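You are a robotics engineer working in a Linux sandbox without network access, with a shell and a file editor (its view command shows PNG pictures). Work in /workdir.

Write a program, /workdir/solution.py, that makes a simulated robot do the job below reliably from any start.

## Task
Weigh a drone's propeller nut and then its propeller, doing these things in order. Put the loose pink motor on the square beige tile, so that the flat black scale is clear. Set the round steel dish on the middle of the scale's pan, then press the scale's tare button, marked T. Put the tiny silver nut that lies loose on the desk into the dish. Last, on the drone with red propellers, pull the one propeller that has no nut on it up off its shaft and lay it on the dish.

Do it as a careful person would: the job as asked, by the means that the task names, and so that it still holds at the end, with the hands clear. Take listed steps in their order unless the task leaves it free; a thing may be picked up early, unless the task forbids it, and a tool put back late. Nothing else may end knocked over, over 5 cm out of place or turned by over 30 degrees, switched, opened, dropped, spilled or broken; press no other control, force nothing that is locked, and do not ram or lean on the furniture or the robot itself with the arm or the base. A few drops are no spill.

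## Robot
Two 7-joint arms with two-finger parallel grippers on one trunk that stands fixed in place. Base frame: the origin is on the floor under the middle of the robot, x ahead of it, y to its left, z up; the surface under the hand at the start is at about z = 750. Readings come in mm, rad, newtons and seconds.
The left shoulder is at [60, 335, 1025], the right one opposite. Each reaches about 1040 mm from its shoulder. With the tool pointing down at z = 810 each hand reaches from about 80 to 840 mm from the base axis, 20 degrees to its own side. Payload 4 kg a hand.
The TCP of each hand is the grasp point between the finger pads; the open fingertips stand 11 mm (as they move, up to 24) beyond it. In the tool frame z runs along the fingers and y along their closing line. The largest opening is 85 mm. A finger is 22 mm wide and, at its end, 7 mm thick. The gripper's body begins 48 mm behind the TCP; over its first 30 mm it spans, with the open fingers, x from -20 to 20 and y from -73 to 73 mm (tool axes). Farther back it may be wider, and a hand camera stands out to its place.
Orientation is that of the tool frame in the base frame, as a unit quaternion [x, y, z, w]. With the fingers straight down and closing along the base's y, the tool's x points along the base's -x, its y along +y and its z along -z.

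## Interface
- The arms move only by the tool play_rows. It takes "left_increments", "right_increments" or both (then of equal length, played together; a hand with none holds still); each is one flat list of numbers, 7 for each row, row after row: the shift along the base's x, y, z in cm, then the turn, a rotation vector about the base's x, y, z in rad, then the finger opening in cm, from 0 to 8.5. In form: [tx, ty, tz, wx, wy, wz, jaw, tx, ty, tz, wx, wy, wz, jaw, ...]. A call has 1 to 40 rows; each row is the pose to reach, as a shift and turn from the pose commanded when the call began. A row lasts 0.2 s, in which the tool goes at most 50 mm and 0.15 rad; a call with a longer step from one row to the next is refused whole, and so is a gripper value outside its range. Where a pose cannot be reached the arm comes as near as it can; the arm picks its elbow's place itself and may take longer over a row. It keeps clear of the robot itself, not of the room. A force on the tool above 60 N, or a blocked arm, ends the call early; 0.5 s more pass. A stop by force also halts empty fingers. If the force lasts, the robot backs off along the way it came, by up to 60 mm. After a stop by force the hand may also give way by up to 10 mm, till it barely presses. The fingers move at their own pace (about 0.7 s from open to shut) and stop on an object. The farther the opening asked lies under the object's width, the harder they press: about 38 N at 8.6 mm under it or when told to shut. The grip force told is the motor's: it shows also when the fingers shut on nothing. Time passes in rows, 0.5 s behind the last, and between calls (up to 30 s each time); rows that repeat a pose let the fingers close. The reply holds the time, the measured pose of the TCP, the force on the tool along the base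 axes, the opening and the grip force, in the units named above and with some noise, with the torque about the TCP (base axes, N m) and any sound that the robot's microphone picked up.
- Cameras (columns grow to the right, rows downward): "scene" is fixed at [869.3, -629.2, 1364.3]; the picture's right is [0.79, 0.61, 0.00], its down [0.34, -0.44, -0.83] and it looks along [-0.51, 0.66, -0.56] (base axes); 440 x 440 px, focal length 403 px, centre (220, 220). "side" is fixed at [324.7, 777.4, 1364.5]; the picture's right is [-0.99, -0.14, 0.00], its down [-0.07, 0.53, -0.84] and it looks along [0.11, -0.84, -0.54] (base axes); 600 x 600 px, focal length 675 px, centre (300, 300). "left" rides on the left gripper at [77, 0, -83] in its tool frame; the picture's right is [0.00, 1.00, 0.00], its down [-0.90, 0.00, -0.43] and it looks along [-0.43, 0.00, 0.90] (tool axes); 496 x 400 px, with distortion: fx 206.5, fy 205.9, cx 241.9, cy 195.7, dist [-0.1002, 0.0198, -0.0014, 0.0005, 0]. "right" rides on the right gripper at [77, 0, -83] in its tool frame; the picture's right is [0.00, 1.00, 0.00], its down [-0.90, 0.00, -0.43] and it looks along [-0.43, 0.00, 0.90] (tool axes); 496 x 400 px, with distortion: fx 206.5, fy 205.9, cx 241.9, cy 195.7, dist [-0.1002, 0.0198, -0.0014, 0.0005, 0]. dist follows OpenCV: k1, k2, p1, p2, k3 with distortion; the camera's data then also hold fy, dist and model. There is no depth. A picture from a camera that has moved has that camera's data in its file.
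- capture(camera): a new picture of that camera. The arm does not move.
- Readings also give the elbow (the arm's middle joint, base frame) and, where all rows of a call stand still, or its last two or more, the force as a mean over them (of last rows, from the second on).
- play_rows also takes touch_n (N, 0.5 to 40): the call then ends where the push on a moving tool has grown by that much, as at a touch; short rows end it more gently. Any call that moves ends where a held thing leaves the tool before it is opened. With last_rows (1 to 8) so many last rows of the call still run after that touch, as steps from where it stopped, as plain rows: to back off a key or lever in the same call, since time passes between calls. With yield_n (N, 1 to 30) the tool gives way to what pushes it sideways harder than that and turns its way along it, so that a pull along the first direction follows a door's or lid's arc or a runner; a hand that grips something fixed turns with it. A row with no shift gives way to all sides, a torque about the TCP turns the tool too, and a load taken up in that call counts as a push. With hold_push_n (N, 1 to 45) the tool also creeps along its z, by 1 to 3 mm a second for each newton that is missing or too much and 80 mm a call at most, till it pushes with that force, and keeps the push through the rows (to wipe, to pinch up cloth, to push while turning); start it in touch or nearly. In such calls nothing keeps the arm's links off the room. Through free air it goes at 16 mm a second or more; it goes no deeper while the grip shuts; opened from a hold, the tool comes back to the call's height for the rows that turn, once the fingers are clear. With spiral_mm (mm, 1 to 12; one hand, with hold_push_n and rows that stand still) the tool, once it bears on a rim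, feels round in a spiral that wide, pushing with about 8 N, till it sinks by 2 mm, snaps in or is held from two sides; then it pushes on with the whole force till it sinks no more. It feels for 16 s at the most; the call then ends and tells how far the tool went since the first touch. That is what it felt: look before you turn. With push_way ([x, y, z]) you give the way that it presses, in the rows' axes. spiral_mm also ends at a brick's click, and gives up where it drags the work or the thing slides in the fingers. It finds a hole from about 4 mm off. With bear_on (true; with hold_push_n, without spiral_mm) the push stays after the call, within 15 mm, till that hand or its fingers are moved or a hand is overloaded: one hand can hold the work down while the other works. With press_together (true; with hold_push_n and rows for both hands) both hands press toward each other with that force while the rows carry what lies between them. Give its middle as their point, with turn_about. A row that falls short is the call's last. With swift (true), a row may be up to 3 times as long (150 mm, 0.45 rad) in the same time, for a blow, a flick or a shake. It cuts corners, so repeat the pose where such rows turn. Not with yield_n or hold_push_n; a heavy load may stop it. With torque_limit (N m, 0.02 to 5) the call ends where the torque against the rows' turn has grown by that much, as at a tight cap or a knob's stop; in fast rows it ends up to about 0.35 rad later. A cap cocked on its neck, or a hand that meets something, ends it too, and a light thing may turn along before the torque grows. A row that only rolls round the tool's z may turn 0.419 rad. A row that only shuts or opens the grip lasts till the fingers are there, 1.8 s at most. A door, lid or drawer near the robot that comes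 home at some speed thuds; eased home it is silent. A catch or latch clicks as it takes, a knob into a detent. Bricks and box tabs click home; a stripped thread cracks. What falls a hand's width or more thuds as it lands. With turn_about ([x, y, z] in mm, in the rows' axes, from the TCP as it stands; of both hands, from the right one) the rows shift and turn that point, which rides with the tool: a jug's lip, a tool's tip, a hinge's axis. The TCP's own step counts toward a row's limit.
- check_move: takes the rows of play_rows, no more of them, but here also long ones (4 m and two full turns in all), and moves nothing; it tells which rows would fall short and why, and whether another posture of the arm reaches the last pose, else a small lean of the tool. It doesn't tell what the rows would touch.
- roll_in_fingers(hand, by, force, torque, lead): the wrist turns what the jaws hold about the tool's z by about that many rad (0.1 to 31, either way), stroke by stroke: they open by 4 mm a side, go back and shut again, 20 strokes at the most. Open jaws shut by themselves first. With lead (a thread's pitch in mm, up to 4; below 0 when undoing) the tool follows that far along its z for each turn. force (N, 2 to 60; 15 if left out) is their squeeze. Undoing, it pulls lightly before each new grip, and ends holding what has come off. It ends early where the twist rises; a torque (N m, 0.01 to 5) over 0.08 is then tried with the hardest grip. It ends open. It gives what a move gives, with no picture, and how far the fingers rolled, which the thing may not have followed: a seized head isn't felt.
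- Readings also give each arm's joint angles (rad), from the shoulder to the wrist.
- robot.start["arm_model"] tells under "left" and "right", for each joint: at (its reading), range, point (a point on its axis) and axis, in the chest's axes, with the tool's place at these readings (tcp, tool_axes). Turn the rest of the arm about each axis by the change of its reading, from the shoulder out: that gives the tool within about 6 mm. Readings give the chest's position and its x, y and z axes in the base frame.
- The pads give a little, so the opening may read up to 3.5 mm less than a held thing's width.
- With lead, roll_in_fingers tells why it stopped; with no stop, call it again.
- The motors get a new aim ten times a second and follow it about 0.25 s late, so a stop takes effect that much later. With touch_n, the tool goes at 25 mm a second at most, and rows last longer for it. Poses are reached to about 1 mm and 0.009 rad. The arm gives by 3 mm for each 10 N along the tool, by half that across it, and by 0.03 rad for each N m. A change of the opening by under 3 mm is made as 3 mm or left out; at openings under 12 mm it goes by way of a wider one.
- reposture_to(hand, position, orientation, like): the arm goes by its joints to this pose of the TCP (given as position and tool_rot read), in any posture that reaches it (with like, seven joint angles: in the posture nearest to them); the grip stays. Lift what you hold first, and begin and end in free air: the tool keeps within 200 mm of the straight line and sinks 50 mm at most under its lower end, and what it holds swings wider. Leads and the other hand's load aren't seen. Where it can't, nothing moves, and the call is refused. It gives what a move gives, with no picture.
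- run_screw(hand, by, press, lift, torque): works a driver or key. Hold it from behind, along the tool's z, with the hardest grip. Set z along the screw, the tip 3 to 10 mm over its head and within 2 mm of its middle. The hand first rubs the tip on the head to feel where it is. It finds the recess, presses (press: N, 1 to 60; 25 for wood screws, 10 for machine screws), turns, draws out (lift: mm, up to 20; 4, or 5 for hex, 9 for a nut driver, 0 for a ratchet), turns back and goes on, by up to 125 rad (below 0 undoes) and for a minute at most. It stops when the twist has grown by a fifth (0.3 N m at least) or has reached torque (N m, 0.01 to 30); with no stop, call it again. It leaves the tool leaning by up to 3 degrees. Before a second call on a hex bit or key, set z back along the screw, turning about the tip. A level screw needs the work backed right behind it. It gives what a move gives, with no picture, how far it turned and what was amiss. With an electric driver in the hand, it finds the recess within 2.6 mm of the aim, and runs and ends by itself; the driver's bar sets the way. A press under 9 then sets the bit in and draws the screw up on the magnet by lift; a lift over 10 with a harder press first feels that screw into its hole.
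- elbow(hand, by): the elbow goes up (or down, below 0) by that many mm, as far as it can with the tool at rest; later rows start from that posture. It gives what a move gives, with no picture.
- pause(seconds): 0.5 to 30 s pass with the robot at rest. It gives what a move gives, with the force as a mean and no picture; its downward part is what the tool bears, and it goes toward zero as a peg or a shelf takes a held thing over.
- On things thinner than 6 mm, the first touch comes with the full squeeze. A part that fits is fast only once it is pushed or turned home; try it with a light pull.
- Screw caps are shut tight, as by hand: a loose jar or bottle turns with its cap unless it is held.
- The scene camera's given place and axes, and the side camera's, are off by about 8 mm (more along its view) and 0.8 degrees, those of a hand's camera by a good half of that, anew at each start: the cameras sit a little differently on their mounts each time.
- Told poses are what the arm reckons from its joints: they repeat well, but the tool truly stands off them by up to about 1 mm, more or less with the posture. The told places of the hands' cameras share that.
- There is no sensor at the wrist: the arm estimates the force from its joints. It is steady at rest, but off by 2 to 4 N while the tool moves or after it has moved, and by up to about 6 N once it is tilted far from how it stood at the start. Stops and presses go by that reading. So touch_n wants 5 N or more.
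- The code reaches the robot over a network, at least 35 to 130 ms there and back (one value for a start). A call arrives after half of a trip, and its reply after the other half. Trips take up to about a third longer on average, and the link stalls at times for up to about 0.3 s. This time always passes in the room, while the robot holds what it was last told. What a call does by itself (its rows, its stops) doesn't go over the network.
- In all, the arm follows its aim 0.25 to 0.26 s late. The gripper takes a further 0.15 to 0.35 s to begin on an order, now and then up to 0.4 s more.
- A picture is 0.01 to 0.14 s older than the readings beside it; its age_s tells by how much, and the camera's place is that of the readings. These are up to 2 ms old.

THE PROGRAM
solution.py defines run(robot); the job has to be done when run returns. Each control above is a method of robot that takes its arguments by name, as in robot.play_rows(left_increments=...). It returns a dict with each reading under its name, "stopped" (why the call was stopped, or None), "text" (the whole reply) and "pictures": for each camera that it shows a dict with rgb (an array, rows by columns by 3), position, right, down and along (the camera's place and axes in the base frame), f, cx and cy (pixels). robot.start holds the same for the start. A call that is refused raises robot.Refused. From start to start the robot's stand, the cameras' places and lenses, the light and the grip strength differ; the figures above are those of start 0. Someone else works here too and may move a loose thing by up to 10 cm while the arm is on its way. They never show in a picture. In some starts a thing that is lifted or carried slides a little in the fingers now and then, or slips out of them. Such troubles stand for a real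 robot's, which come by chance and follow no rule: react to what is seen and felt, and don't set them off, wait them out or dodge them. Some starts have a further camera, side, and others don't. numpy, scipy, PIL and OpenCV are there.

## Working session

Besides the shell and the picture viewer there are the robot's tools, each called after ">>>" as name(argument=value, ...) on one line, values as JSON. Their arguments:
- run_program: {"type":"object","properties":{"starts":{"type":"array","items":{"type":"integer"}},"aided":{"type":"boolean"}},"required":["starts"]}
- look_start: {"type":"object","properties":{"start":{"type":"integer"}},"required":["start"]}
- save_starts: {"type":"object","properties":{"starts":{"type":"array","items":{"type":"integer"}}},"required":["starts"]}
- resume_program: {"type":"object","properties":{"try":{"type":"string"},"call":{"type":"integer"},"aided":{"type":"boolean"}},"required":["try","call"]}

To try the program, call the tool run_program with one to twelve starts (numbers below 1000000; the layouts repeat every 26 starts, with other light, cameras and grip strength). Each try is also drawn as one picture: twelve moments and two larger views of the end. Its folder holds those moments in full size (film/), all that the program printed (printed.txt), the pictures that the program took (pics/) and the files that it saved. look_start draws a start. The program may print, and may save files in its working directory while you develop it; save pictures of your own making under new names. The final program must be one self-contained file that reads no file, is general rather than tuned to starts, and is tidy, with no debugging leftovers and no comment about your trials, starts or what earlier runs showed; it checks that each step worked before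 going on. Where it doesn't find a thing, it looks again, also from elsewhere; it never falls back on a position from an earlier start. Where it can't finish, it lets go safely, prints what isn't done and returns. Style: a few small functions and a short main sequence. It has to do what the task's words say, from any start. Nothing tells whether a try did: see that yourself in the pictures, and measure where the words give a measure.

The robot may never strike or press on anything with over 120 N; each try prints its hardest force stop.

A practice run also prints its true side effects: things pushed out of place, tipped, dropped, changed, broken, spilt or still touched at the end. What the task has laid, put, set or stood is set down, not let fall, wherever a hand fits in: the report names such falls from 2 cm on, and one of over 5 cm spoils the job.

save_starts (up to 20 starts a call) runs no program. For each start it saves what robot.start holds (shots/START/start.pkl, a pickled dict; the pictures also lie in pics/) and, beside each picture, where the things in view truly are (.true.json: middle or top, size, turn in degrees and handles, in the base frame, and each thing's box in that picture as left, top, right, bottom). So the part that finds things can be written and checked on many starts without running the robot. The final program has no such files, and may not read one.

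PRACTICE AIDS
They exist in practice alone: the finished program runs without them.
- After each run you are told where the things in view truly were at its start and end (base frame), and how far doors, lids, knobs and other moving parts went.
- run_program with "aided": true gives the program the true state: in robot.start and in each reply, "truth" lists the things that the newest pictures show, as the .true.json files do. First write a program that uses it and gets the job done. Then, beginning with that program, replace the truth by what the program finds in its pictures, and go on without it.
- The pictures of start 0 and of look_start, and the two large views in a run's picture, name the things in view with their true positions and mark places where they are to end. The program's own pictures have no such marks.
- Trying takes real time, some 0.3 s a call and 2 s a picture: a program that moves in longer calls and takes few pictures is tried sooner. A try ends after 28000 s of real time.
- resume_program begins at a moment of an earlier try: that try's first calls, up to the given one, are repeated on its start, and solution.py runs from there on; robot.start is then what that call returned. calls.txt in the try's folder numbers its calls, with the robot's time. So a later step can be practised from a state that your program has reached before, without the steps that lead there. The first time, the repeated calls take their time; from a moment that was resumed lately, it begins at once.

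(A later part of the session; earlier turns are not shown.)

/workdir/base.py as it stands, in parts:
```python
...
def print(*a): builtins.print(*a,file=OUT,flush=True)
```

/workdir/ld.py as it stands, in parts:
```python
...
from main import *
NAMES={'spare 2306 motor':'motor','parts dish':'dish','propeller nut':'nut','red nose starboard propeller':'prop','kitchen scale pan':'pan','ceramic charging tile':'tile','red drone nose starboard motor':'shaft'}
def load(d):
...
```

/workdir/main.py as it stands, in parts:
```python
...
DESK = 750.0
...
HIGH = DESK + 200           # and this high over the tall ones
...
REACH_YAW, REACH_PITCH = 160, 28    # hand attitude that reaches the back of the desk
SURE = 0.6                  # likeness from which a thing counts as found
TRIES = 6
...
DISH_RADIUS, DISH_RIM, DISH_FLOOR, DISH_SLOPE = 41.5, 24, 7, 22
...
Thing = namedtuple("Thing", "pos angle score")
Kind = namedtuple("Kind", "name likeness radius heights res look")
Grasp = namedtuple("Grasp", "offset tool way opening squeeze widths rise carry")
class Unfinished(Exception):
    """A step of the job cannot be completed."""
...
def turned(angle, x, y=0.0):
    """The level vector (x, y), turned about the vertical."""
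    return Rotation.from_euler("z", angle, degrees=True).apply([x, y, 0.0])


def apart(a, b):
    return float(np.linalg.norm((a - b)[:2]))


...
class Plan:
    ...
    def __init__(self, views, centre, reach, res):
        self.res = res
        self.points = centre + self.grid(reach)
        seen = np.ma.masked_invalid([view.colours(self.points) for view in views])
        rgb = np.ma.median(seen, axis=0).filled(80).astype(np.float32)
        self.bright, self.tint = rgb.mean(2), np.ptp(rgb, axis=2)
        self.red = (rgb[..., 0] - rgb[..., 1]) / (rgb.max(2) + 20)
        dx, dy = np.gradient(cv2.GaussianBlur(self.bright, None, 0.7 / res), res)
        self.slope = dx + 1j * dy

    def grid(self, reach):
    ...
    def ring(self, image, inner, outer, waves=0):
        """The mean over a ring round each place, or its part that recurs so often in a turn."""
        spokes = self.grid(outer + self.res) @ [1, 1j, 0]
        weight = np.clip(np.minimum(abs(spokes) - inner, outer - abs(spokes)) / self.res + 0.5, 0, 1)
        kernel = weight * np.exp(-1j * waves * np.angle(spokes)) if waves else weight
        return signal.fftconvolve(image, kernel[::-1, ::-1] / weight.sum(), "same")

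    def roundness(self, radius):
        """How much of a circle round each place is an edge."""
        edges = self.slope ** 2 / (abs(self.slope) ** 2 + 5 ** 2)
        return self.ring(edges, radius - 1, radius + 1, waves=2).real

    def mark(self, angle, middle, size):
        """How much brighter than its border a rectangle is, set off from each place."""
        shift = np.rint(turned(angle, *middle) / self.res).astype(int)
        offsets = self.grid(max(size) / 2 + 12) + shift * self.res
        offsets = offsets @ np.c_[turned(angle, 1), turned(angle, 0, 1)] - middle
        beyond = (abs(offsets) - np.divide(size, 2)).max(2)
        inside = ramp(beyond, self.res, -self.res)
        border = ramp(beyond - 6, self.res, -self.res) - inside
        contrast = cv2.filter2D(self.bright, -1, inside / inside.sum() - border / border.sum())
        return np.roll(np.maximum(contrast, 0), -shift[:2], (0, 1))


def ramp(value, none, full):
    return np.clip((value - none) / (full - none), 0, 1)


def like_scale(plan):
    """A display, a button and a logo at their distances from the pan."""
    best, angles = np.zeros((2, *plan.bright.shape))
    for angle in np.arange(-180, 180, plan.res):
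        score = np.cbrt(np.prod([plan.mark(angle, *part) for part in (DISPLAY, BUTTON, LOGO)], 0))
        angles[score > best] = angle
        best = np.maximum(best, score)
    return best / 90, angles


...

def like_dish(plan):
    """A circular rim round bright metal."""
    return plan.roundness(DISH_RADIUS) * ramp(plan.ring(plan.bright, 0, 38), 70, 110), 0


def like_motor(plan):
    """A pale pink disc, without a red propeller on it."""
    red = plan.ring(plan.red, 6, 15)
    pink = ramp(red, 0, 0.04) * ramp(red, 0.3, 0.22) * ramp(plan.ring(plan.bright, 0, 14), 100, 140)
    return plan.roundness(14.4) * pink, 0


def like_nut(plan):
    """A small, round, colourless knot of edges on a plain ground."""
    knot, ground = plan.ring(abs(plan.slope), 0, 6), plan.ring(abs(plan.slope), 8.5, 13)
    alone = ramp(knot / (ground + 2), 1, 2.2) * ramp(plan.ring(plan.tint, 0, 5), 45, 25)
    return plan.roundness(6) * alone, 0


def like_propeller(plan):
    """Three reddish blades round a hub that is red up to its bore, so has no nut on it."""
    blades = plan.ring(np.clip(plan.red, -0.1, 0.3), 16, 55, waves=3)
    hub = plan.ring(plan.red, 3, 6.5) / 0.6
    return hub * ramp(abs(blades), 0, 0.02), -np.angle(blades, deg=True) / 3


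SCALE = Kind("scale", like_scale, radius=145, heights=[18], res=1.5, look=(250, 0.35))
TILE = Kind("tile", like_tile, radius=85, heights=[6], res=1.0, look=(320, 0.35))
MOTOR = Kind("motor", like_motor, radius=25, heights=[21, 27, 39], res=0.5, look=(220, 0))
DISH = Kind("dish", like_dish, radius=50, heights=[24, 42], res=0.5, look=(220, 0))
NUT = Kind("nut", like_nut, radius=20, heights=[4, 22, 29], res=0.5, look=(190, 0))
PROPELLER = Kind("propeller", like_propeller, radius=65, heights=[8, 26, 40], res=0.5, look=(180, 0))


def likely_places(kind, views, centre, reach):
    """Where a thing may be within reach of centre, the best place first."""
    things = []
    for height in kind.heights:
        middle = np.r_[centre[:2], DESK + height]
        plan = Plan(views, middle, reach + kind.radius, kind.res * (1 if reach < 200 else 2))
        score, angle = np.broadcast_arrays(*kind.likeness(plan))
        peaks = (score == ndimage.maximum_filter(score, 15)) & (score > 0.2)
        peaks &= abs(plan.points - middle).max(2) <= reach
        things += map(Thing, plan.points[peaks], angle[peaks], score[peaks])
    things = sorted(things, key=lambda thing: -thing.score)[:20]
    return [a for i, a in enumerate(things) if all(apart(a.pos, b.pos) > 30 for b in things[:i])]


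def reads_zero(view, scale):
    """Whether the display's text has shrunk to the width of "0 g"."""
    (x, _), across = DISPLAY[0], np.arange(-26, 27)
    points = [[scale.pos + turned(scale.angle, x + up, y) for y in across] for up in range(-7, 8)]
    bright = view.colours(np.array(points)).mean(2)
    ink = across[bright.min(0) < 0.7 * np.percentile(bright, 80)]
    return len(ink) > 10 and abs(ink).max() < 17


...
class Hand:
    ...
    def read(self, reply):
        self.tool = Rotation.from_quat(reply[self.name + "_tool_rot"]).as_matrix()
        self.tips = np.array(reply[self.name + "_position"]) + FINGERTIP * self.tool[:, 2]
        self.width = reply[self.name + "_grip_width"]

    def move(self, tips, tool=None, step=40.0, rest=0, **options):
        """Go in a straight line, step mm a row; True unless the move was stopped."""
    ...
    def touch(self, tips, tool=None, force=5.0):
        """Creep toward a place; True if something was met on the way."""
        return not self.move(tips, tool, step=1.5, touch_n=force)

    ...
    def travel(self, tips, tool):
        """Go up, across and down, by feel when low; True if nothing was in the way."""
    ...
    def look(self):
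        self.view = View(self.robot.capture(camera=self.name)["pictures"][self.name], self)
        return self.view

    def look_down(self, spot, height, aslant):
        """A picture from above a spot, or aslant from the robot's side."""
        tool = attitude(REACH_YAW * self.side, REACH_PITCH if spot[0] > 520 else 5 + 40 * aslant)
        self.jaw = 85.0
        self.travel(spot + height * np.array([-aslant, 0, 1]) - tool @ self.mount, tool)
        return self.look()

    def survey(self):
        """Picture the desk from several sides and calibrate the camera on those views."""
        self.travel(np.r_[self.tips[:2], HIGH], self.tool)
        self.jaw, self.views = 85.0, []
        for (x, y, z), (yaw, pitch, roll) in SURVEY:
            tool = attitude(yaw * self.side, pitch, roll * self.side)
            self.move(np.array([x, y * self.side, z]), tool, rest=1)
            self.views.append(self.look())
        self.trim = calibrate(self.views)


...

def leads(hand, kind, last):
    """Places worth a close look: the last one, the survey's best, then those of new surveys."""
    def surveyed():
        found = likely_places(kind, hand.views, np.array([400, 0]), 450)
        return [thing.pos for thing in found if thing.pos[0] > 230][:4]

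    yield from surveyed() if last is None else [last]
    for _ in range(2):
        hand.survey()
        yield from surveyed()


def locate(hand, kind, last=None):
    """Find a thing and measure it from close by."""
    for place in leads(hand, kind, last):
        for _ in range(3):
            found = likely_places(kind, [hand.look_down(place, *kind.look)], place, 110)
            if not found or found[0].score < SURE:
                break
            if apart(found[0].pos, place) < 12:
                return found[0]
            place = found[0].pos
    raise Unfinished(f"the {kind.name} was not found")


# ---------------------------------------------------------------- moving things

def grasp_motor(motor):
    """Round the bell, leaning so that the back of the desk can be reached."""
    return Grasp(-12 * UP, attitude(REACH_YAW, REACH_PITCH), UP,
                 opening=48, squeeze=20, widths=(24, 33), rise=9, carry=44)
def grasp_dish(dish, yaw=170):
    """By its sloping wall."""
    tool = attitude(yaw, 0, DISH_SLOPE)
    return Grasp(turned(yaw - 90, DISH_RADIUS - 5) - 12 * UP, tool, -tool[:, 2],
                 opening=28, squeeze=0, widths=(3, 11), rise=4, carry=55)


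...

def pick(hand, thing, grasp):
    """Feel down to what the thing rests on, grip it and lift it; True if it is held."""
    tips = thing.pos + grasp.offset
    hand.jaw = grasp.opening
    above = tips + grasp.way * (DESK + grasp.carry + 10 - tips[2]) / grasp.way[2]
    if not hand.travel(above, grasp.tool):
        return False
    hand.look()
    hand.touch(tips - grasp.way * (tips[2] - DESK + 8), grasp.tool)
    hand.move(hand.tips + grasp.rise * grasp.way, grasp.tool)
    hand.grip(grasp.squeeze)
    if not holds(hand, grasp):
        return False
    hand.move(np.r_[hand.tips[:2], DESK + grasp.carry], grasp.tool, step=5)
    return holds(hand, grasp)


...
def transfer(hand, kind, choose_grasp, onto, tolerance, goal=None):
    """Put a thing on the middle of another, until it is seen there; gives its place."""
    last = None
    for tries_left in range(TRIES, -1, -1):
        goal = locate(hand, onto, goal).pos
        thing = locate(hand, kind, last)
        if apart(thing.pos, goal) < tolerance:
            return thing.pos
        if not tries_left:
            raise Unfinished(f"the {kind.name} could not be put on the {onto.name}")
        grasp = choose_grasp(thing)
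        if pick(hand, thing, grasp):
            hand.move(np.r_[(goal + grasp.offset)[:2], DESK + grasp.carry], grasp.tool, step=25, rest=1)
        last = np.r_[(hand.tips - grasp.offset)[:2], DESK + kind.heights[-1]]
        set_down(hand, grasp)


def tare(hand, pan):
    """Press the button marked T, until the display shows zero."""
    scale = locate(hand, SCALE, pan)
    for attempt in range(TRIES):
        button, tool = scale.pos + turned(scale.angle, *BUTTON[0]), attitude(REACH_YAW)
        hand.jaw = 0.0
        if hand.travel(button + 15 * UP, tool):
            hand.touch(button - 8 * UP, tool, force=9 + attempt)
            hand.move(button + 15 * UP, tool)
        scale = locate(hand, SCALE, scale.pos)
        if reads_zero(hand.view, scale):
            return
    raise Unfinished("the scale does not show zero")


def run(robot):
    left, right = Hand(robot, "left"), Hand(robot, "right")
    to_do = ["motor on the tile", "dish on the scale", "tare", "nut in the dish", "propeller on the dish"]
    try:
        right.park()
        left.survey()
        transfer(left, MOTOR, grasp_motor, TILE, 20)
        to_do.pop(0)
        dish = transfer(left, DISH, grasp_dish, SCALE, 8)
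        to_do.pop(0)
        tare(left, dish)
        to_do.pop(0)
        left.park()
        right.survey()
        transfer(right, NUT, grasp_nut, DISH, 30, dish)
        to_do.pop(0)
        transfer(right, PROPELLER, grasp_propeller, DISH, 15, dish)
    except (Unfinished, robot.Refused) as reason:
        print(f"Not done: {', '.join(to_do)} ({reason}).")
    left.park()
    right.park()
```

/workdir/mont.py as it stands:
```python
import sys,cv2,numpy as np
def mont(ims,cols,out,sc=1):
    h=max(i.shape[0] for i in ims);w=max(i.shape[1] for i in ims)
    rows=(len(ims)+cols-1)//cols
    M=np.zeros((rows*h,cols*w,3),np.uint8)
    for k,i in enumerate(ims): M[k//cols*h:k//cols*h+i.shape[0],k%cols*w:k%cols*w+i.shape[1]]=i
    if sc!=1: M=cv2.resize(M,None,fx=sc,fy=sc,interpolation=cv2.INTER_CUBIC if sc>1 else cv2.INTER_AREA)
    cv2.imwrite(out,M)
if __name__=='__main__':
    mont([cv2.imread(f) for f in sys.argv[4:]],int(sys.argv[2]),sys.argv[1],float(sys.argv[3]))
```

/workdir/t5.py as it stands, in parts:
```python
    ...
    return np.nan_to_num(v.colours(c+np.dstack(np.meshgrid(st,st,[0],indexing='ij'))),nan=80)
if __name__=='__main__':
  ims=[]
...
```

```bash
cd /workdir && python3 - <<'E'
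s=open('main.py').read()
s=s.replace('''        dx, dy = np.gradient(cv2.GaussianBlur(self.bright, None, 0.7 / res), res)
        self.slope = dx + 1j * dy
''','''        smooth = cv2.GaussianBlur(np.dstack([self.bright, 400 * self.red]), None, 0.7 / res)
        dx, dy = np.gradient(smooth, res, axis=(0, 1))
        self.edges = ((dx + 1j * dy) ** 2).sum(2)
''')
s=s.replace('''        edges = self.slope ** 2 / (abs(self.slope) ** 2 + 5 ** 2)
        return self.ring(edges, radius - 1, radius + 1, waves=2).real
''','''        return self.ring(self.edges / (abs(self.edges) + 10), radius - 1, radius + 1, waves=2).real
''')
a=s.index("def like_nut");b=s.index("def like_prop")
s=s[:a]+'''def like_nut(plan):
    """A small colourless ring on a plain ground."""
    detail = np.sqrt(abs(plan.edges))
    alone = ramp(plan.ring(detail, 0, 6) / (plan.ring(detail, 8.5, 13) + 0.5), 1, 3)
    round_ = 0.65 * plan.roundness(5.8) + 0.35 * plan.roundness(2)
    return round_ * alone * ramp(plan.ring(plan.tint, 0, 10), 35, 15), 0


'''+s[b:]
open('main.py','w').write(s)
E
cat > t6.py <<'E'
from ld import *
K={k.name:k for k in (SCALE,TILE,MOTOR,DISH,NUT,PROPELLER)};K['prop']=PROPELLER
def tr(T,n): return {'motor':T['motor']+[8,0,0],'scale':T['pan'],'propeller':T['shaft']}.get(n,T.get(n))
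def rep(n,k,views,c,reach,p):
    r=likely_places(k,views,c,reach)[:4]
    print(f'{n:14s}',' | '.join(f'{x.score:.2f} {"OK "+str(round(apart(x.pos,p),1))+" z"+str(x.pos[2]) if apart(x.pos,p)<6 else x.pos.round()}' for x in r))
if __name__=='__main__':
 for d in sys.argv[2:]:
    V=load(d);print(d)
    for n in sys.argv[1].split(','):
        k=K[n];h=[v for v in V if v.name==('right' if k in (NUT,PROPELLER) else 'left')][:6]
        rep(n+' survey',k,h,np.array([400,0]),450,tr(h[-1].T,k.name))
        ii=[i for i,v in enumerate(V) if K.get(v.tag)==k][:2]
        for i in ii: rep(f'  {i}',k,[V[i]],V[i].eye,110,tr(V[i].T,k.name))
        i=ii[0]+1
        if V[i].tag=='': rep(f'  hover',k,[V[i]],tr(V[i].T,k.name),20,tr(V[i].T,k.name))
E
python3 t6.py motor,dish,nut runs/010*; python3 t6.py nut,prop runs/009*
```

```text
runs/010_start0
motor survey   0.98 OK 1.0 z789.0 | 0.52 [ 495. -266.  777.] | 0.40 [602. 210. 771.] | 0.35 [547. -17. 771.]
  7            0.99 OK 0.5 z789.0
  10           0.75 OK 1.2 z777.0
  hover        
dish survey    0.96 OK 1.0 z774.0 | 0.60 [ 430. -245.  774.] | 0.40 [ 551. -362.  774.] | 0.40 [640. 150. 774.]
  12           0.98 OK 0.8 z774.0 | 0.28 [313. 206. 792.] | 0.23 [313. 280. 792.]
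  15           0.99 OK 0.5 z792.0 | 0.44 [304.  92. 774.] | 0.26 [361. 128. 792.]
  hover        0.72 OK 2.2 z774.0
nut survey     0.75 OK 1.4 z754.0 | 0.51 [536. 359. 754.] | 0.49 [470.  68. 772.] | 0.49 [ 484. -356.  779.]
  25           0.82 OK 1.2 z754.0
  28           0.61 OK 0.7 z779.0 | 0.56 [295.   0. 772.] | 0.42 [297.  42. 772.] | 0.33 [466.  65. 779.]
  hover        0.56 OK 1.1 z754.0
runs/010_start3
motor survey   0.98 OK 1.0 z789.0 | 0.54 [ 497. -266.  777.] | 0.44 [600. 212. 771.] | 0.42 [547. -17. 771.]
  7            0.99 OK 0.3 z789.0
  10           0.98 OK 1.6 z777.0 | 0.37 [750.  78. 771.] | 0.25 [637. -22. 771.] | 0.21 [567. -19. 789.]
  hover        
dish survey    0.96 OK 1.0 z774.0 | 0.66 [ 429. -244.  774.] | 0.47 [121. 303. 792.] | 0.40 [561. 249. 774.]
  16           0.97 OK 0.6 z774.0 | 0.27 [312. 213. 792.] | 0.24 [302. 262. 774.]
  19           0.98 OK 0.7 z792.0 | 0.41 [306.  93. 774.]
  hover        0.73 OK 1.4 z774.0
nut survey     0.77 OK 0.0 z754.0 | 0.72 [537. 357. 754.] | 0.60 [289.  69. 754.] | 0.56 [780.  73. 772.]
  29           0.86 OK 0.5 z754.0 | 0.30 [ 520. -209.  754.] | 0.23 [304. -35. 779.] | 0.22 [ 456. -190.  772.]
  32           0.67 OK 0.2 z772.0 | 0.59 [295.  -1. 772.] | 0.45 [297.  41. 772.] | 0.27 [468.  64. 772.]
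  hover        0.62 OK 1.0 z754.0
runs/010_start7
motor survey   0.98 OK 1.0 z789.0 | 0.56 [648. 210. 771.] | 0.55 [ 415. -231.  789.] | 0.33 [ 551. -275.  771.]
  7            0.99 OK 0.4 z789.0
  10           0.84 OK 1.3 z771.0 | 0.24 [698. -25. 771.]
  hover        
dish survey    0.97 OK 1.4 z774.0 | 0.71 [ 475. -245.  774.] | 0.44 [ 593. -250.  792.] | 0.44 [ 387. -246.  774.]
  12           0.97 OK 1.0 z774.0 | 0.27 [362. 207. 792.] | 0.26 [350. 261. 774.]
  15           0.99 OK 0.5 z792.0 | 0.40 [354.  90. 774.] | 0.29 [410. 126. 792.]
  hover        0.75 OK 1.1 z774.0
nut survey     0.70 OK 4.2 z772.0 | 0.69 [ 806. -174.  754.] | 0.62 [597. 327. 779.] | 0.62 [590. 357. 754.]
  25           0.88 OK 0.2 z772.0 | 0.60 [351. -12. 779.] | 0.29 [ 570. -209.  754.] | 0.22 [ 506. -190.  772.]
  28           0.61 OK 0.8 z779.0 | 0.52 [349.   2. 779.] | 0.38 [347.  41. 772.] | 0.31 [524.  66. 754.]
  hover        0.61 OK 0.7 z754.0
runs/009_start10
nut survey     0.70 OK 1.4 z754.0 | 0.55 [ 810. -174.  754.] | 0.53 [718. 399. 754.] | 0.45 [591. 357. 754.]
  18           0.85 OK 0.4 z772.0 | 0.28 [ 561. -199.  772.]
  19           0.66 [467. -98. 772.]
prop survey    0.81 [598. 103. 776.] | 0.81 [688. 105. 776.] | 0.79 OK 3.2 z776.0 | 0.77 [673. 294. 758.]
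  20           1.02 OK 0.8 z790.0 | 0.57 [ 438. -329.  758.] | 0.49 [ 403. -309.  790.]
  21           0.96 OK 0.2 z790.0 | 0.65 [ 556. -261.  758.] | 0.52 [ 433. -326.  758.] | 0.45 [ 399. -320.  758.]
runs/009_start11
nut survey     0.74 OK 1.0 z754.0 | 0.57 [ 849. -321.  772.] | 0.51 [776. 123. 779.] | 0.48 [662. 450. 754.]
  18           0.89 OK 1.1 z754.0 | 0.32 [ 509. -148.  772.] | 0.22 [302.  38. 779.]
  19           0.71 OK 0.9 z754.0 | 0.38 [ 456. -135.  779.]
prop survey    0.82 [625. 342. 758.] | 0.80 OK 2.2 z776.0 | 0.70 [639. 160. 758.] | 0.70 [548. 153. 776.]
  20           1.00 OK 0.5 z790.0 | 0.62 [ 385. -275.  758.] | 0.57 [ 379. -225.  758.] | 0.42 [ 323. -181.  758.]
  21           0.94 OK 0.8 z790.0 | 0.60 [ 505. -210.  758.] | 0.52 [ 372. -271.  758.] | 0.47 [ 390. -159.  758.]
runs/009_start8
nut survey     0.73 [411. -56. 772.] | 0.56 [297.  44. 772.] | 0.53 [778. 123. 779.] | 0.46 [ 458. -141.  772.]
  18           0.85 OK 0.9 z772.0 | 0.50 [300.  38. 779.]
  19           0.65 [416. -48. 772.] | 0.28 [ 456. -136.  779.]
prop survey    0.83 [628. 346. 758.] | 0.82 OK 3.6 z776.0 | 0.79 [549. 157. 776.] | 0.75 [639. 154. 776.]
  20           1.00 OK 0.9 z790.0 | 0.63 [ 387. -279.  758.] | 0.58 [ 351. -264.  776.]
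  21           0.96 OK 0.8 z790.0 | 0.57 [ 382. -278.  758.] | 0.56 [ 349. -272.  758.] | 0.56 [ 502. -223.  758.]
runs/009_start9
nut survey     0.77 OK 1.0 z754.0 | 0.74 [ 834. -330.  779.] | 0.73 [538. 355. 754.] | 0.73 [ 842. -365.  779.]
  18           0.81 OK 1.3 z772.0 | 0.39 [300. -13. 779.] | 0.23 [ 510. -200.  772.] | 0.21 [450. -45. 779.]
  19           0.67 OK 0.3 z754.0 | 0.42 [ 456. -186.  779.]
prop survey    0.81 OK 1.0 z790.0 | 0.78 [629. 295. 758.] | 0.66 [638. 104. 776.] | 0.61 [660. 258. 758.]
  20           1.01 OK 1.6 z790.0 | 0.58 [ 386. -327.  758.] | 0.45 [ 354. -309.  790.] | 0.43 [ 379. -281.  758.]
  21           0.95 OK 0.9 z790.0 | 0.59 [ 505. -262.  758.] | 0.50 [ 349. -321.  758.] | 0.45 [ 389. -210.  758.]
```

```bash
cd /workdir && python3 - <<'E'
s=open('main.py').read()
s=s.replace('''        smooth = cv2.GaussianBlur(np.dstack([self.bright, 400 * self.red]), None, 0.7 / res)
        dx, dy = np.gradient(smooth, res, axis=(0, 1))
        self.edges = ((dx + 1j * dy) ** 2).sum(2)
''','')
a=s.index("    def roundness");b=s.index("    def mark")
s=s[:a]+'''    def edges(self, image):
        """The squared slope as a complex number, which is alike for both senses of an edge."""
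        dx, dy = np.gradient(cv2.GaussianBlur(image, None, 0.7 / self.res), self.res)
        return (dx + 1j * dy) ** 2

    def roundness(self, edges, radius):
        """How much of a circle round each place is an edge."""
        return self.ring(edges / (abs(edges) + 10), radius - 1, radius + 1, waves=2).real

'''+s[b:]
a=s.index("def like_dish");b=s.index("SCALE = ")
s=s[:a]+'''def like_dish(plan):
    """A circular rim round bright metal."""
    metal = ramp(plan.ring(plan.bright - plan.tint, 0, 38), 50, 90)
    return plan.roundness(plan.edges(plan.bright), DISH_RADIUS) * metal, 0


def like_motor(plan):
    """A pink disc without propeller blades on it."""
    pink = ramp(plan.ring(plan.red, 6, 15), 0, 0.04) * ramp(plan.ring(plan.bright, 0, 14), 50, 80)
    bare = ramp(abs(plan.ring(plan.red, 8, 25, waves=3)), 0.06, 0.025)
    edges = plan.edges(plan.bright) + plan.edges(600 * plan.red)
    return plan.roundness(edges, 14.4) * pink * bare, 0


def like_nut(plan):
    """A small colourless ring on a plain ground."""
    edges = plan.edges(plan.bright)
    detail = np.sqrt(abs(edges))
    alone = ramp(plan.ring(detail, 0, 6) / (plan.ring(detail, 8.5, 13) + 0.5), 1, 3.5)
    ring = 0.65 * plan.roundness(edges, 5.8) + 0.35 * plan.roundness(edges, 2)
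    return ring * alone * ramp(plan.ring(plan.tint, 0, 10), 35, 15), 0


def like_propeller(plan):
    """Three reddish blades round a hub that is red up to its bore, so has no nut on it."""
    red = np.clip(plan.red, -0.1, 0.4)
    blades = plan.ring(red, 16, 55, waves=3)
    roots = (plan.ring(red, 8, 25, waves=3) * np.exp(-1j * np.angle(blades))).real
    threefold = ramp(abs(blades), 0, 0.025) * ramp(roots, 0, 0.025)
    hub = plan.ring(plan.red, 3, 6.5) - abs(plan.ring(plan.red, 3, 6.5, waves=2))
    return hub / 0.55 * threefold, -np.angle(blades, deg=True) / 3


'''+s[b:]
s=s.replace("return best / 90, angles","return (best / 85) ** 2, angles")
open('main.py','w').write(s)
E
python3 t6.py motor,dish,nut runs/010*; python3 t6.py nut,prop runs/009* | grep -v "^  1[89]"
```

```text
runs/010_start0
motor survey   0.98 OK 1.0 z789.0 | 0.58 [601. 209. 771.] | 0.55 [ 364. -233.  771.] | 0.54 [567. 219. 771.]
  7            0.98 OK 0.5 z789.0
  10           0.76 OK 1.2 z777.0
  hover        0.97 OK 0.7 z789.0
dish survey    0.96 OK 1.0 z774.0 | 0.36 [562. 249. 774.] | 0.35 [100. 310. 774.] | 0.33 [735. -13. 774.]
  12           0.98 OK 0.8 z774.0 | 0.26 [326. 179. 774.]
  15           0.99 OK 0.5 z792.0 | 0.42 [304.  92. 774.] | 0.26 [361. 128. 792.]
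  hover        0.72 OK 2.2 z774.0
nut survey     0.81 [ 378. -269.  754.] | 0.74 [546. 329. 779.] | 0.74 OK 1.4 z754.0 | 0.60 [781.  74. 772.]
  25           0.82 OK 1.2 z754.0 | 0.38 [ 520. -208.  754.] | 0.25 [ 457. -188.  772.]
  28           0.62 OK 0.7 z779.0 | 0.56 [295.   0. 772.] | 0.35 [297.  42. 772.] | 0.31 [474.  67. 754.]
  hover        0.57 OK 1.1 z754.0
runs/010_start3
motor survey   0.98 OK 1.0 z789.0 | 0.65 [ 365. -234.  771.] | 0.52 [568. 219. 771.] | 0.49 [740.  68. 789.]
  7            0.98 OK 0.3 z789.0
  10           0.98 OK 1.6 z777.0 | 0.49 [750.  78. 771.] | 0.44 [717. 104. 771.]
  hover        0.95 OK 1.0 z789.0
dish survey    0.96 OK 1.0 z774.0 | 0.41 [121. 303. 792.] | 0.36 [562. 249. 774.] | 0.35 [734.   1. 774.]
  16           0.97 OK 0.6 z774.0 | 0.26 [314. 187. 792.] | 0.22 [303. 264. 774.]
  19           0.98 OK 0.7 z792.0 | 0.38 [306.  93. 774.] | 0.27 [326.  25. 792.]
  hover        0.73 OK 1.4 z774.0
nut survey     0.77 OK 0.0 z754.0 | 0.72 [537. 356. 754.] | 0.60 [ 377. -270.  754.] | 0.59 [780.  73. 772.]
  29           0.85 OK 0.5 z754.0 | 0.33 [ 520. -209.  754.] | 0.30 [ 462. -198.  754.]
  32           0.67 OK 0.2 z772.0 | 0.59 [295.  -1. 772.] | 0.36 [297.  41. 772.] | 0.27 [481. 119. 754.]
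  hover        0.62 OK 1.0 z754.0
runs/010_start7
motor survey   0.98 OK 1.0 z789.0 | 0.61 [ 414. -234.  771.] | 0.57 [649. 210. 771.] | 0.47 [775.  93. 771.]
  7            0.98 OK 0.4 z789.0
  10           0.85 OK 1.3 z771.0 | 0.23 [698. -25. 771.] | 0.20 [720.  -2. 789.]
  hover        0.97 OK 0.7 z789.0
dish survey    0.96 OK 1.4 z774.0 | 0.36 [606. 247. 774.] | 0.34 [775.  -4. 792.] | 0.33 [100. 311. 774.]
  12           0.97 OK 1.0 z774.0 | 0.26 [374. 185. 792.]
  15           0.99 OK 0.5 z792.0 | 0.39 [354.  90. 774.] | 0.29 [411. 128. 792.] | 0.22 [366.  24. 774.]
  hover        0.75 OK 1.1 z774.0
nut survey     0.70 OK 4.2 z772.0 | 0.68 [ 806. -174.  754.] | 0.63 [597. 327. 779.] | 0.62 [590. 357. 754.]
  25           0.88 OK 0.2 z772.0 | 0.60 [351. -12. 779.] | 0.32 [ 570. -209.  754.] | 0.24 [ 510. -199.  754.]
  28           0.61 OK 0.8 z779.0 | 0.52 [349.   2. 779.] | 0.32 [524.  66. 754.] | 0.31 [347.  41. 772.]
  hover        0.61 OK 0.7 z754.0
runs/009_start10
nut survey     0.70 OK 1.4 z754.0 | 0.58 [ 405. -412.  754.] | 0.56 [718. 399. 754.] | 0.55 [ 810. -174.  754.]
prop survey    0.87 [688. 106. 776.] | 0.85 [598. 102. 776.] | 0.83 OK 5.4 z776.0 | 0.78 [675. 295. 758.]
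  20           1.10 OK 0.7 z790.0 | 0.37 [ 431. -324.  758.]
  21           0.96 OK 4.6 z758.0 | 0.59 [ 550. -267.  758.] | 0.48 [ 432. -326.  758.] | 0.32 [ 509. -292.  758.]
runs/009_start11
nut survey     0.74 [410. -56. 772.] | 0.58 [788. 138. 754.] | 0.50 [ 849. -321.  772.] | 0.49 [739. 238. 754.]
prop survey    0.85 [628. 344. 758.] | 0.85 OK 2.2 z776.0 | 0.75 [639. 161. 758.] | 0.67 [657. 289. 758.]
  20           1.07 OK 0.5 z790.0 | 0.63 [ 379. -274.  758.] | 0.26 [ 328. -176.  758.]
  21           0.97 OK 0.8 z790.0 | 0.44 [ 372. -271.  758.] | 0.40 [ 505. -217.  758.]
runs/009_start8
nut survey     0.72 [411. -56. 772.] | 0.68 [ 377. -219.  754.] | 0.66 [ 357. -348.  772.] | 0.61 [782. 127. 772.]
prop survey    0.86 OK 1.0 z790.0 | 0.86 [630. 347. 758.] | 0.82 [639. 153. 776.] | 0.76 [549. 157. 776.]
  20           1.08 OK 1.1 z790.0 | 0.57 [ 383. -275.  758.]
  21           0.98 OK 0.8 z790.0 | 0.57 [ 502. -222.  758.] | 0.53 [ 381. -276.  758.] | 0.39 [ 400. -150.  758.]
runs/009_start9
nut survey     0.77 OK 1.0 z754.0 | 0.74 [ 834. -330.  779.] | 0.73 [ 377. -270.  754.] | 0.72 [ 842. -365.  779.]
prop survey    0.83 OK 2.2 z776.0 | 0.80 [631. 296. 758.] | 0.66 [638. 102. 776.] | 0.59 [ 500. -258.  776.]
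  20           1.10 OK 1.6 z790.0 | 0.43 [ 383. -325.  758.] | 0.24 [ 409. -197.  758.]
  21           0.98 OK 0.5 z790.0 | 0.57 [ 501. -267.  758.] | 0.35 [ 382. -325.  758.] | 0.31 [ 460. -292.  758.]
```

```bash
cd /workdir && python3 - <<'E'
s=open('main.py').read()
a=s.index("    red = np.clip(plan.red, -0.1");b=s.index("SCALE = ")
s=s[:a]+'''    blades = plan.ring(np.clip(plan.red, -0.1, 0.4), 16, 55, waves=3)
    once, twice, thrice = (abs(plan.ring(plan.red, 7, 14, waves)) for waves in (1, 2, 3))
    threefold = ramp(abs(blades), 0, 0.025) * ramp(thrice / (once + twice + 0.01), 0.2, 0.9)
    return plan.ring(plan.red, 3, 6.5) / 0.6 * threefold, -np.angle(blades, deg=True) / 3


'''+s[b:]
s=s.replace("ramp(plan.ring(plan.tint, 0, 10), 35, 15)","ramp(plan.ring(plan.tint, 0, 20), 40, 20)")
open('main.py','w').write(s)
E
python3 t6.py nut,prop runs/009* | grep -v "^  1[89]"; python3 - <<'E'
from t6 import *
for s in (8,9):
  V=load(f'runs/009_start{s}')
  for i in (20,22,23):
    for k in (MOTOR,NUT,PROPELLER): rep(f'{k.name} {i}',k,[V[i]],V[i].eye,110,V[i].T['shaft'])
E
```

```text
runs/009_start10
nut survey     0.70 OK 1.4 z754.0 | 0.56 [718. 399. 754.] | 0.55 [ 810. -174.  754.] | 0.52 [850. 444. 779.]
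prop survey    0.78 OK 1.4 z776.0 | 0.42 [ 552. -268.  758.] | 0.41 [ 520. -442.  776.] | 0.40 [592.  91. 790.]
  20           1.02 OK 0.8 z790.0 | 0.36 [ 418. -339.  758.]
  21           0.90 OK 3.8 z776.0 | 0.37 [ 551. -263.  758.]
runs/009_start11
nut survey     0.74 [410. -56. 772.] | 0.58 [788. 138. 754.] | 0.54 [739. 239. 754.] | 0.50 [ 849. -321.  772.]
prop survey    0.80 OK 1.4 z776.0 | 0.55 [636. 153. 776.] | 0.42 [ 496. -203.  790.] | 0.37 [618. 274. 776.]
  20           1.00 OK 0.5 z790.0 | 0.31 [ 370. -276.  758.]
  21           0.90 OK 2.7 z776.0 | 0.50 [ 502. -210.  758.] | 0.27 [ 372. -268.  758.] | 0.23 [ 371. -224.  758.]
runs/009_start8
nut survey     0.72 [411. -56. 772.] | 0.61 [782. 127. 772.] | 0.55 [300.  40. 779.] | 0.45 [742. 242. 754.]
prop survey    0.82 OK 2.2 z776.0 | 0.41 [553. 169. 758.] | 0.39 [614. 278. 790.] | 0.38 [ 497. -203.  790.]
  20           1.00 OK 0.9 z790.0 | 0.23 [ 361. -287.  758.] | 0.21 [ 388. -248.  758.]
  21           0.90 OK 3.9 z776.0 | 0.51 [ 484. -213.  790.] | 0.26 [ 352. -276.  758.]
runs/009_start9
nut survey     0.77 OK 1.0 z754.0 | 0.74 [ 834. -330.  779.] | 0.72 [ 842. -365.  779.] | 0.71 [538. 355. 754.]
prop survey    0.80 OK 2.2 z790.0 | 0.37 [ 496. -252.  790.] | 0.37 [613. 235. 790.] | 0.29 [ 365. -410.  790.]
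  20           1.01 OK 1.6 z790.0 | 0.25 [ 370. -339.  758.]
  21           0.91 OK 3.2 z776.0 | 0.30 [ 504. -272.  758.] | 0.25 [ 352. -325.  758.]
motor 20       0.49 [ 373. -289.  777.] | 0.36 [259. -88. 789.] | 0.33 [ 257. -176.  789.]
nut 20         
propeller 20   1.00 OK 0.9 z790.0 | 0.23 [ 361. -287.  758.] | 0.21 [ 388. -248.  758.]
motor 22       0.41 [ 398. -285.  789.] | 0.40 [ 497. -162.  789.] | 0.24 [ 387. -169.  777.]
nut 22         0.34 [ 509. -142.  754.] | 0.22 [ 497. -311.  754.]
propeller 22   0.70 [ 501. -201.  758.] | 0.24 [ 387. -268.  790.]
motor 23       0.30 [ 351. -279.  771.] | 0.28 [ 250. -351.  789.] | 0.28 [ 271. -374.  771.] | 0.26 [ 270. -303.  771.]
nut 23         
propeller 23   0.57 [ 328. -364.  758.] | 0.37 [ 361. -280.  758.] | 0.35 [ 377. -428.  758.]
motor 20       0.54 [ 373. -338.  777.] | 0.37 [ 255. -249.  789.]
nut 20         0.24 [ 459. -296.  754.] | 0.22 [ 463. -331.  779.]
propeller 20   1.01 OK 1.6 z790.0 | 0.25 [ 370. -339.  758.]
motor 22       0.49 [ 398. -334.  789.] | 0.31 [ 497. -213.  789.] | 0.24 [ 388. -219.  777.]
nut 22         0.28 [ 508. -193.  754.]
propeller 22   0.64 [ 500. -251.  758.]
motor 23       0.48 [ 363. -319.  771.] | 0.36 [ 228. -375.  771.] | 0.22 [ 244. -488.  771.]
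nut 23         0.22 [ 249. -375.  754.]
propeller 23   0.44 [ 327. -414.  758.] | 0.31 [ 369. -331.  758.] | 0.26 [ 376. -476.  758.]
```

```bash
cd /workdir && python3 - <<'E'
s=open('main.py').read()
s=s.replace('''    return plan.ring(plan.red, 3, 6.5) / 0.6 * threefold, -np''','''    hub = plan.ring(plan.red, 3, 6.5)
    bore = ramp(hub - plan.ring(plan.red, 0, 2), -0.25, 0.15)
    return hub / 0.6 * bore * threefold, -np''')
open('main.py','w').write(s)
E
python3 t6.py prop runs/009* | grep -v "^  1[89]"; python3 - <<'E'
from t6 import *
for s in (8,9,10,11):
  V=load(f'runs/009_start{s}')
  for i in (22,23,24):
    for k in (PROPELLER,): rep(f'{k.name} {i}',k,[V[i]],V[i].eye,110,V[i].T['shaft'])
E
```

```text
runs/009_start10
prop survey    0.64 OK 1.4 z790.0 | 0.26 [592.  90. 790.] | 0.25 [ 551. -268.  758.] | 0.23 [657. 235. 790.]
  20           1.02 OK 0.8 z790.0 | 0.20 [ 419. -341.  758.]
  21           0.90 OK 3.8 z776.0 | 0.22 [ 551. -263.  758.]
runs/009_start11
prop survey    0.76 OK 1.4 z790.0 | 0.36 [636. 153. 776.] | 0.27 [620. 284. 776.] | 0.22 [ 495. -208.  790.]
  20           1.00 OK 0.5 z790.0 | 0.20 [ 369. -276.  758.]
  21           0.90 OK 2.7 z776.0 | 0.44 [ 502. -210.  758.]
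runs/009_start8
prop survey    0.75 OK 1.4 z790.0 | 0.32 [ 500. -214.  776.] | 0.24 [620. 285. 776.] | 0.21 [553. 170. 758.]
  20           1.00 OK 0.9 z790.0
  21           0.90 OK 3.9 z776.0 | 0.40 [ 495. -221.  758.]
runs/009_start9
prop survey    0.66 OK 2.2 z790.0 | 0.23 [ 497. -260.  790.] | 0.22 [613. 235. 790.]
  20           1.01 OK 1.6 z790.0
  21           0.91 OK 3.2 z776.0
propeller 22   0.44 [ 500. -209.  758.]
propeller 23   0.40 [ 334. -367.  758.] | 0.30 [ 359. -280.  758.]
propeller 24   0.43 [ 475. -395.  758.] | 0.38 [ 364. -378.  790.] | 0.37 [ 366. -279.  790.] | 0.21 [ 367. -434.  758.]
propeller 22   0.41 [ 502. -266.  758.]
propeller 23   0.34 [ 332. -418.  758.]
propeller 24   0.40 [ 473. -445.  758.] | 0.30 [ 359. -411.  776.] | 0.30 [ 367. -331.  790.]
propeller 22   0.46 [ 552. -267.  758.]
propeller 23   0.39 [ 382. -417.  758.] | 0.27 [ 420. -336.  776.] | 0.21 [ 426. -475.  758.]
propeller 24   0.44 [ 523. -443.  776.] | 0.34 [ 417. -330.  790.] | 0.28 [ 418. -412.  790.]
propeller 22   0.40 [ 498. -209.  758.]
propeller 23   0.34 [ 339. -369.  758.] | 0.22 [ 376. -424.  758.]
propeller 24   0.35 [ 474. -394.  758.] | 0.27 [ 368. -280.  790.] | 0.26 [ 364. -367.  790.] | 0.22 [ 376. -422.  790.]
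```

```bash
cd /workdir && python3 - <<'E'
s=open('main.py').read()
a=s.index("def leads");b=s.index("# ---------------------------------------------------------------- moving things")
s=s[:a]+'''def leads(hand, kind, last):
    """Places worth a close look: the last one or the survey's best, then those of new surveys."""
    def surveyed():
        centre = np.array([400, 100 * hand.side, DESK]) if last is None else last
        return [thing.pos for thing in likely_places(kind, hand.views, centre, 420)[:4]]

    yield from surveyed() if last is None else [last]
    for _ in range(2):
        hand.survey()
        yield from surveyed()


def locate(hand, kind, last=None):
    """Find a thing and measure it from close by. Where it is expected, a faint likeness will do."""
    def convincing(thing):
        return thing.score > (FAINT if last is not None and apart(thing.pos, last) < 12 else SURE)

    for place in leads(hand, kind, last):
        for _ in range(3):
            view = hand.look_down(place, *kind.look)
            thing = next(filter(convincing, likely_places(kind, [view], place, 110)), None)
            if thing is None:
                break
            if apart(thing.pos, place) < 8:
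                return thing
            place = thing.pos
    raise Unfinished(f"the {kind.name} was not found")


'''+s[b:]
s=s.replace('''        peaks &= abs(plan.points - middle).max(2) <= reach
''','''        peaks &= (abs(plan.points - middle).max(2) <= reach) & (plan.points[..., 0] > NEAREST)
        for decoy in kind.decoys:
            peaks &= np.linalg.norm((plan.points - decoy)[..., :2], axis=2) > 16
''')
s=s.replace("sorted(things, key=lambda thing: -thing.score)[:20]","sorted(things, key=lambda thing: apart(thing.pos, centre) / 1000 - thing.score)[:20]")
s=s.replace('"name likeness radius heights res look")','"name likeness radius heights res look decoys", defaults=[()])')
s=s.replace("SURE = 0.6                  # likeness from which a thing counts as found","NEAREST = 230               # anything nearer to the robot's axis is not on the desk\nSURE, FAINT = 0.68, 0.42    # likenesses of a thing in a picture")
s=s.replace('''def pick(hand, thing, grasp):''','''def pick(hand, kind, thing, grasp, recheck):''').replace('''    hand.look()
    hand.touch(tips''','''    if recheck and not any(t.score > FAINT for t in likely_places(kind, [hand.look()], thing.pos, 5)):
        return False
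    hand.touch(tips''')
s=s.replace("if pick(hand, thing, grasp):","if pick(hand, kind, thing, grasp, recheck=last is None or apart(thing.pos, last) > 4):")
s=s.replace('''        if reads_zero(hand.view, scale):
            return
''','''        if reads_zero(hand.view, scale):
            return scale
''').replace("        tare(left, dish)","        scale = tare(left, dish)").replace("transfer(right, NUT, ","transfer(right, NUT._replace(decoys=lettering(scale)), ")
s=s.replace('''def reads_zero''','''def lettering(scale):
    """The places of the signs on the scale, some of which look like a nut."""
    return [scale.pos + turned(scale.angle, x, y + share * width)
            for (x, y), (_, width) in (DISPLAY, BUTTON) for share in (-0.3, 0, 0.3)]


def reads_zero''')
s=s.replace("self.travel(np.r_[self.tips[:2], HIGH], self.tool)","self.move(np.r_[self.tips[:2], max(self.tips[2], HIGH)])")
s=s.replace("rise=4, carry=55","rise=3, carry=55").replace("DISH_RADIUS - 5)","DISH_RADIUS - 6.5)")
open('main.py','w').write(s)
E
cat main.py dbg.py > solution.py; python3 -c "import main"
```

```text
(no output)
```

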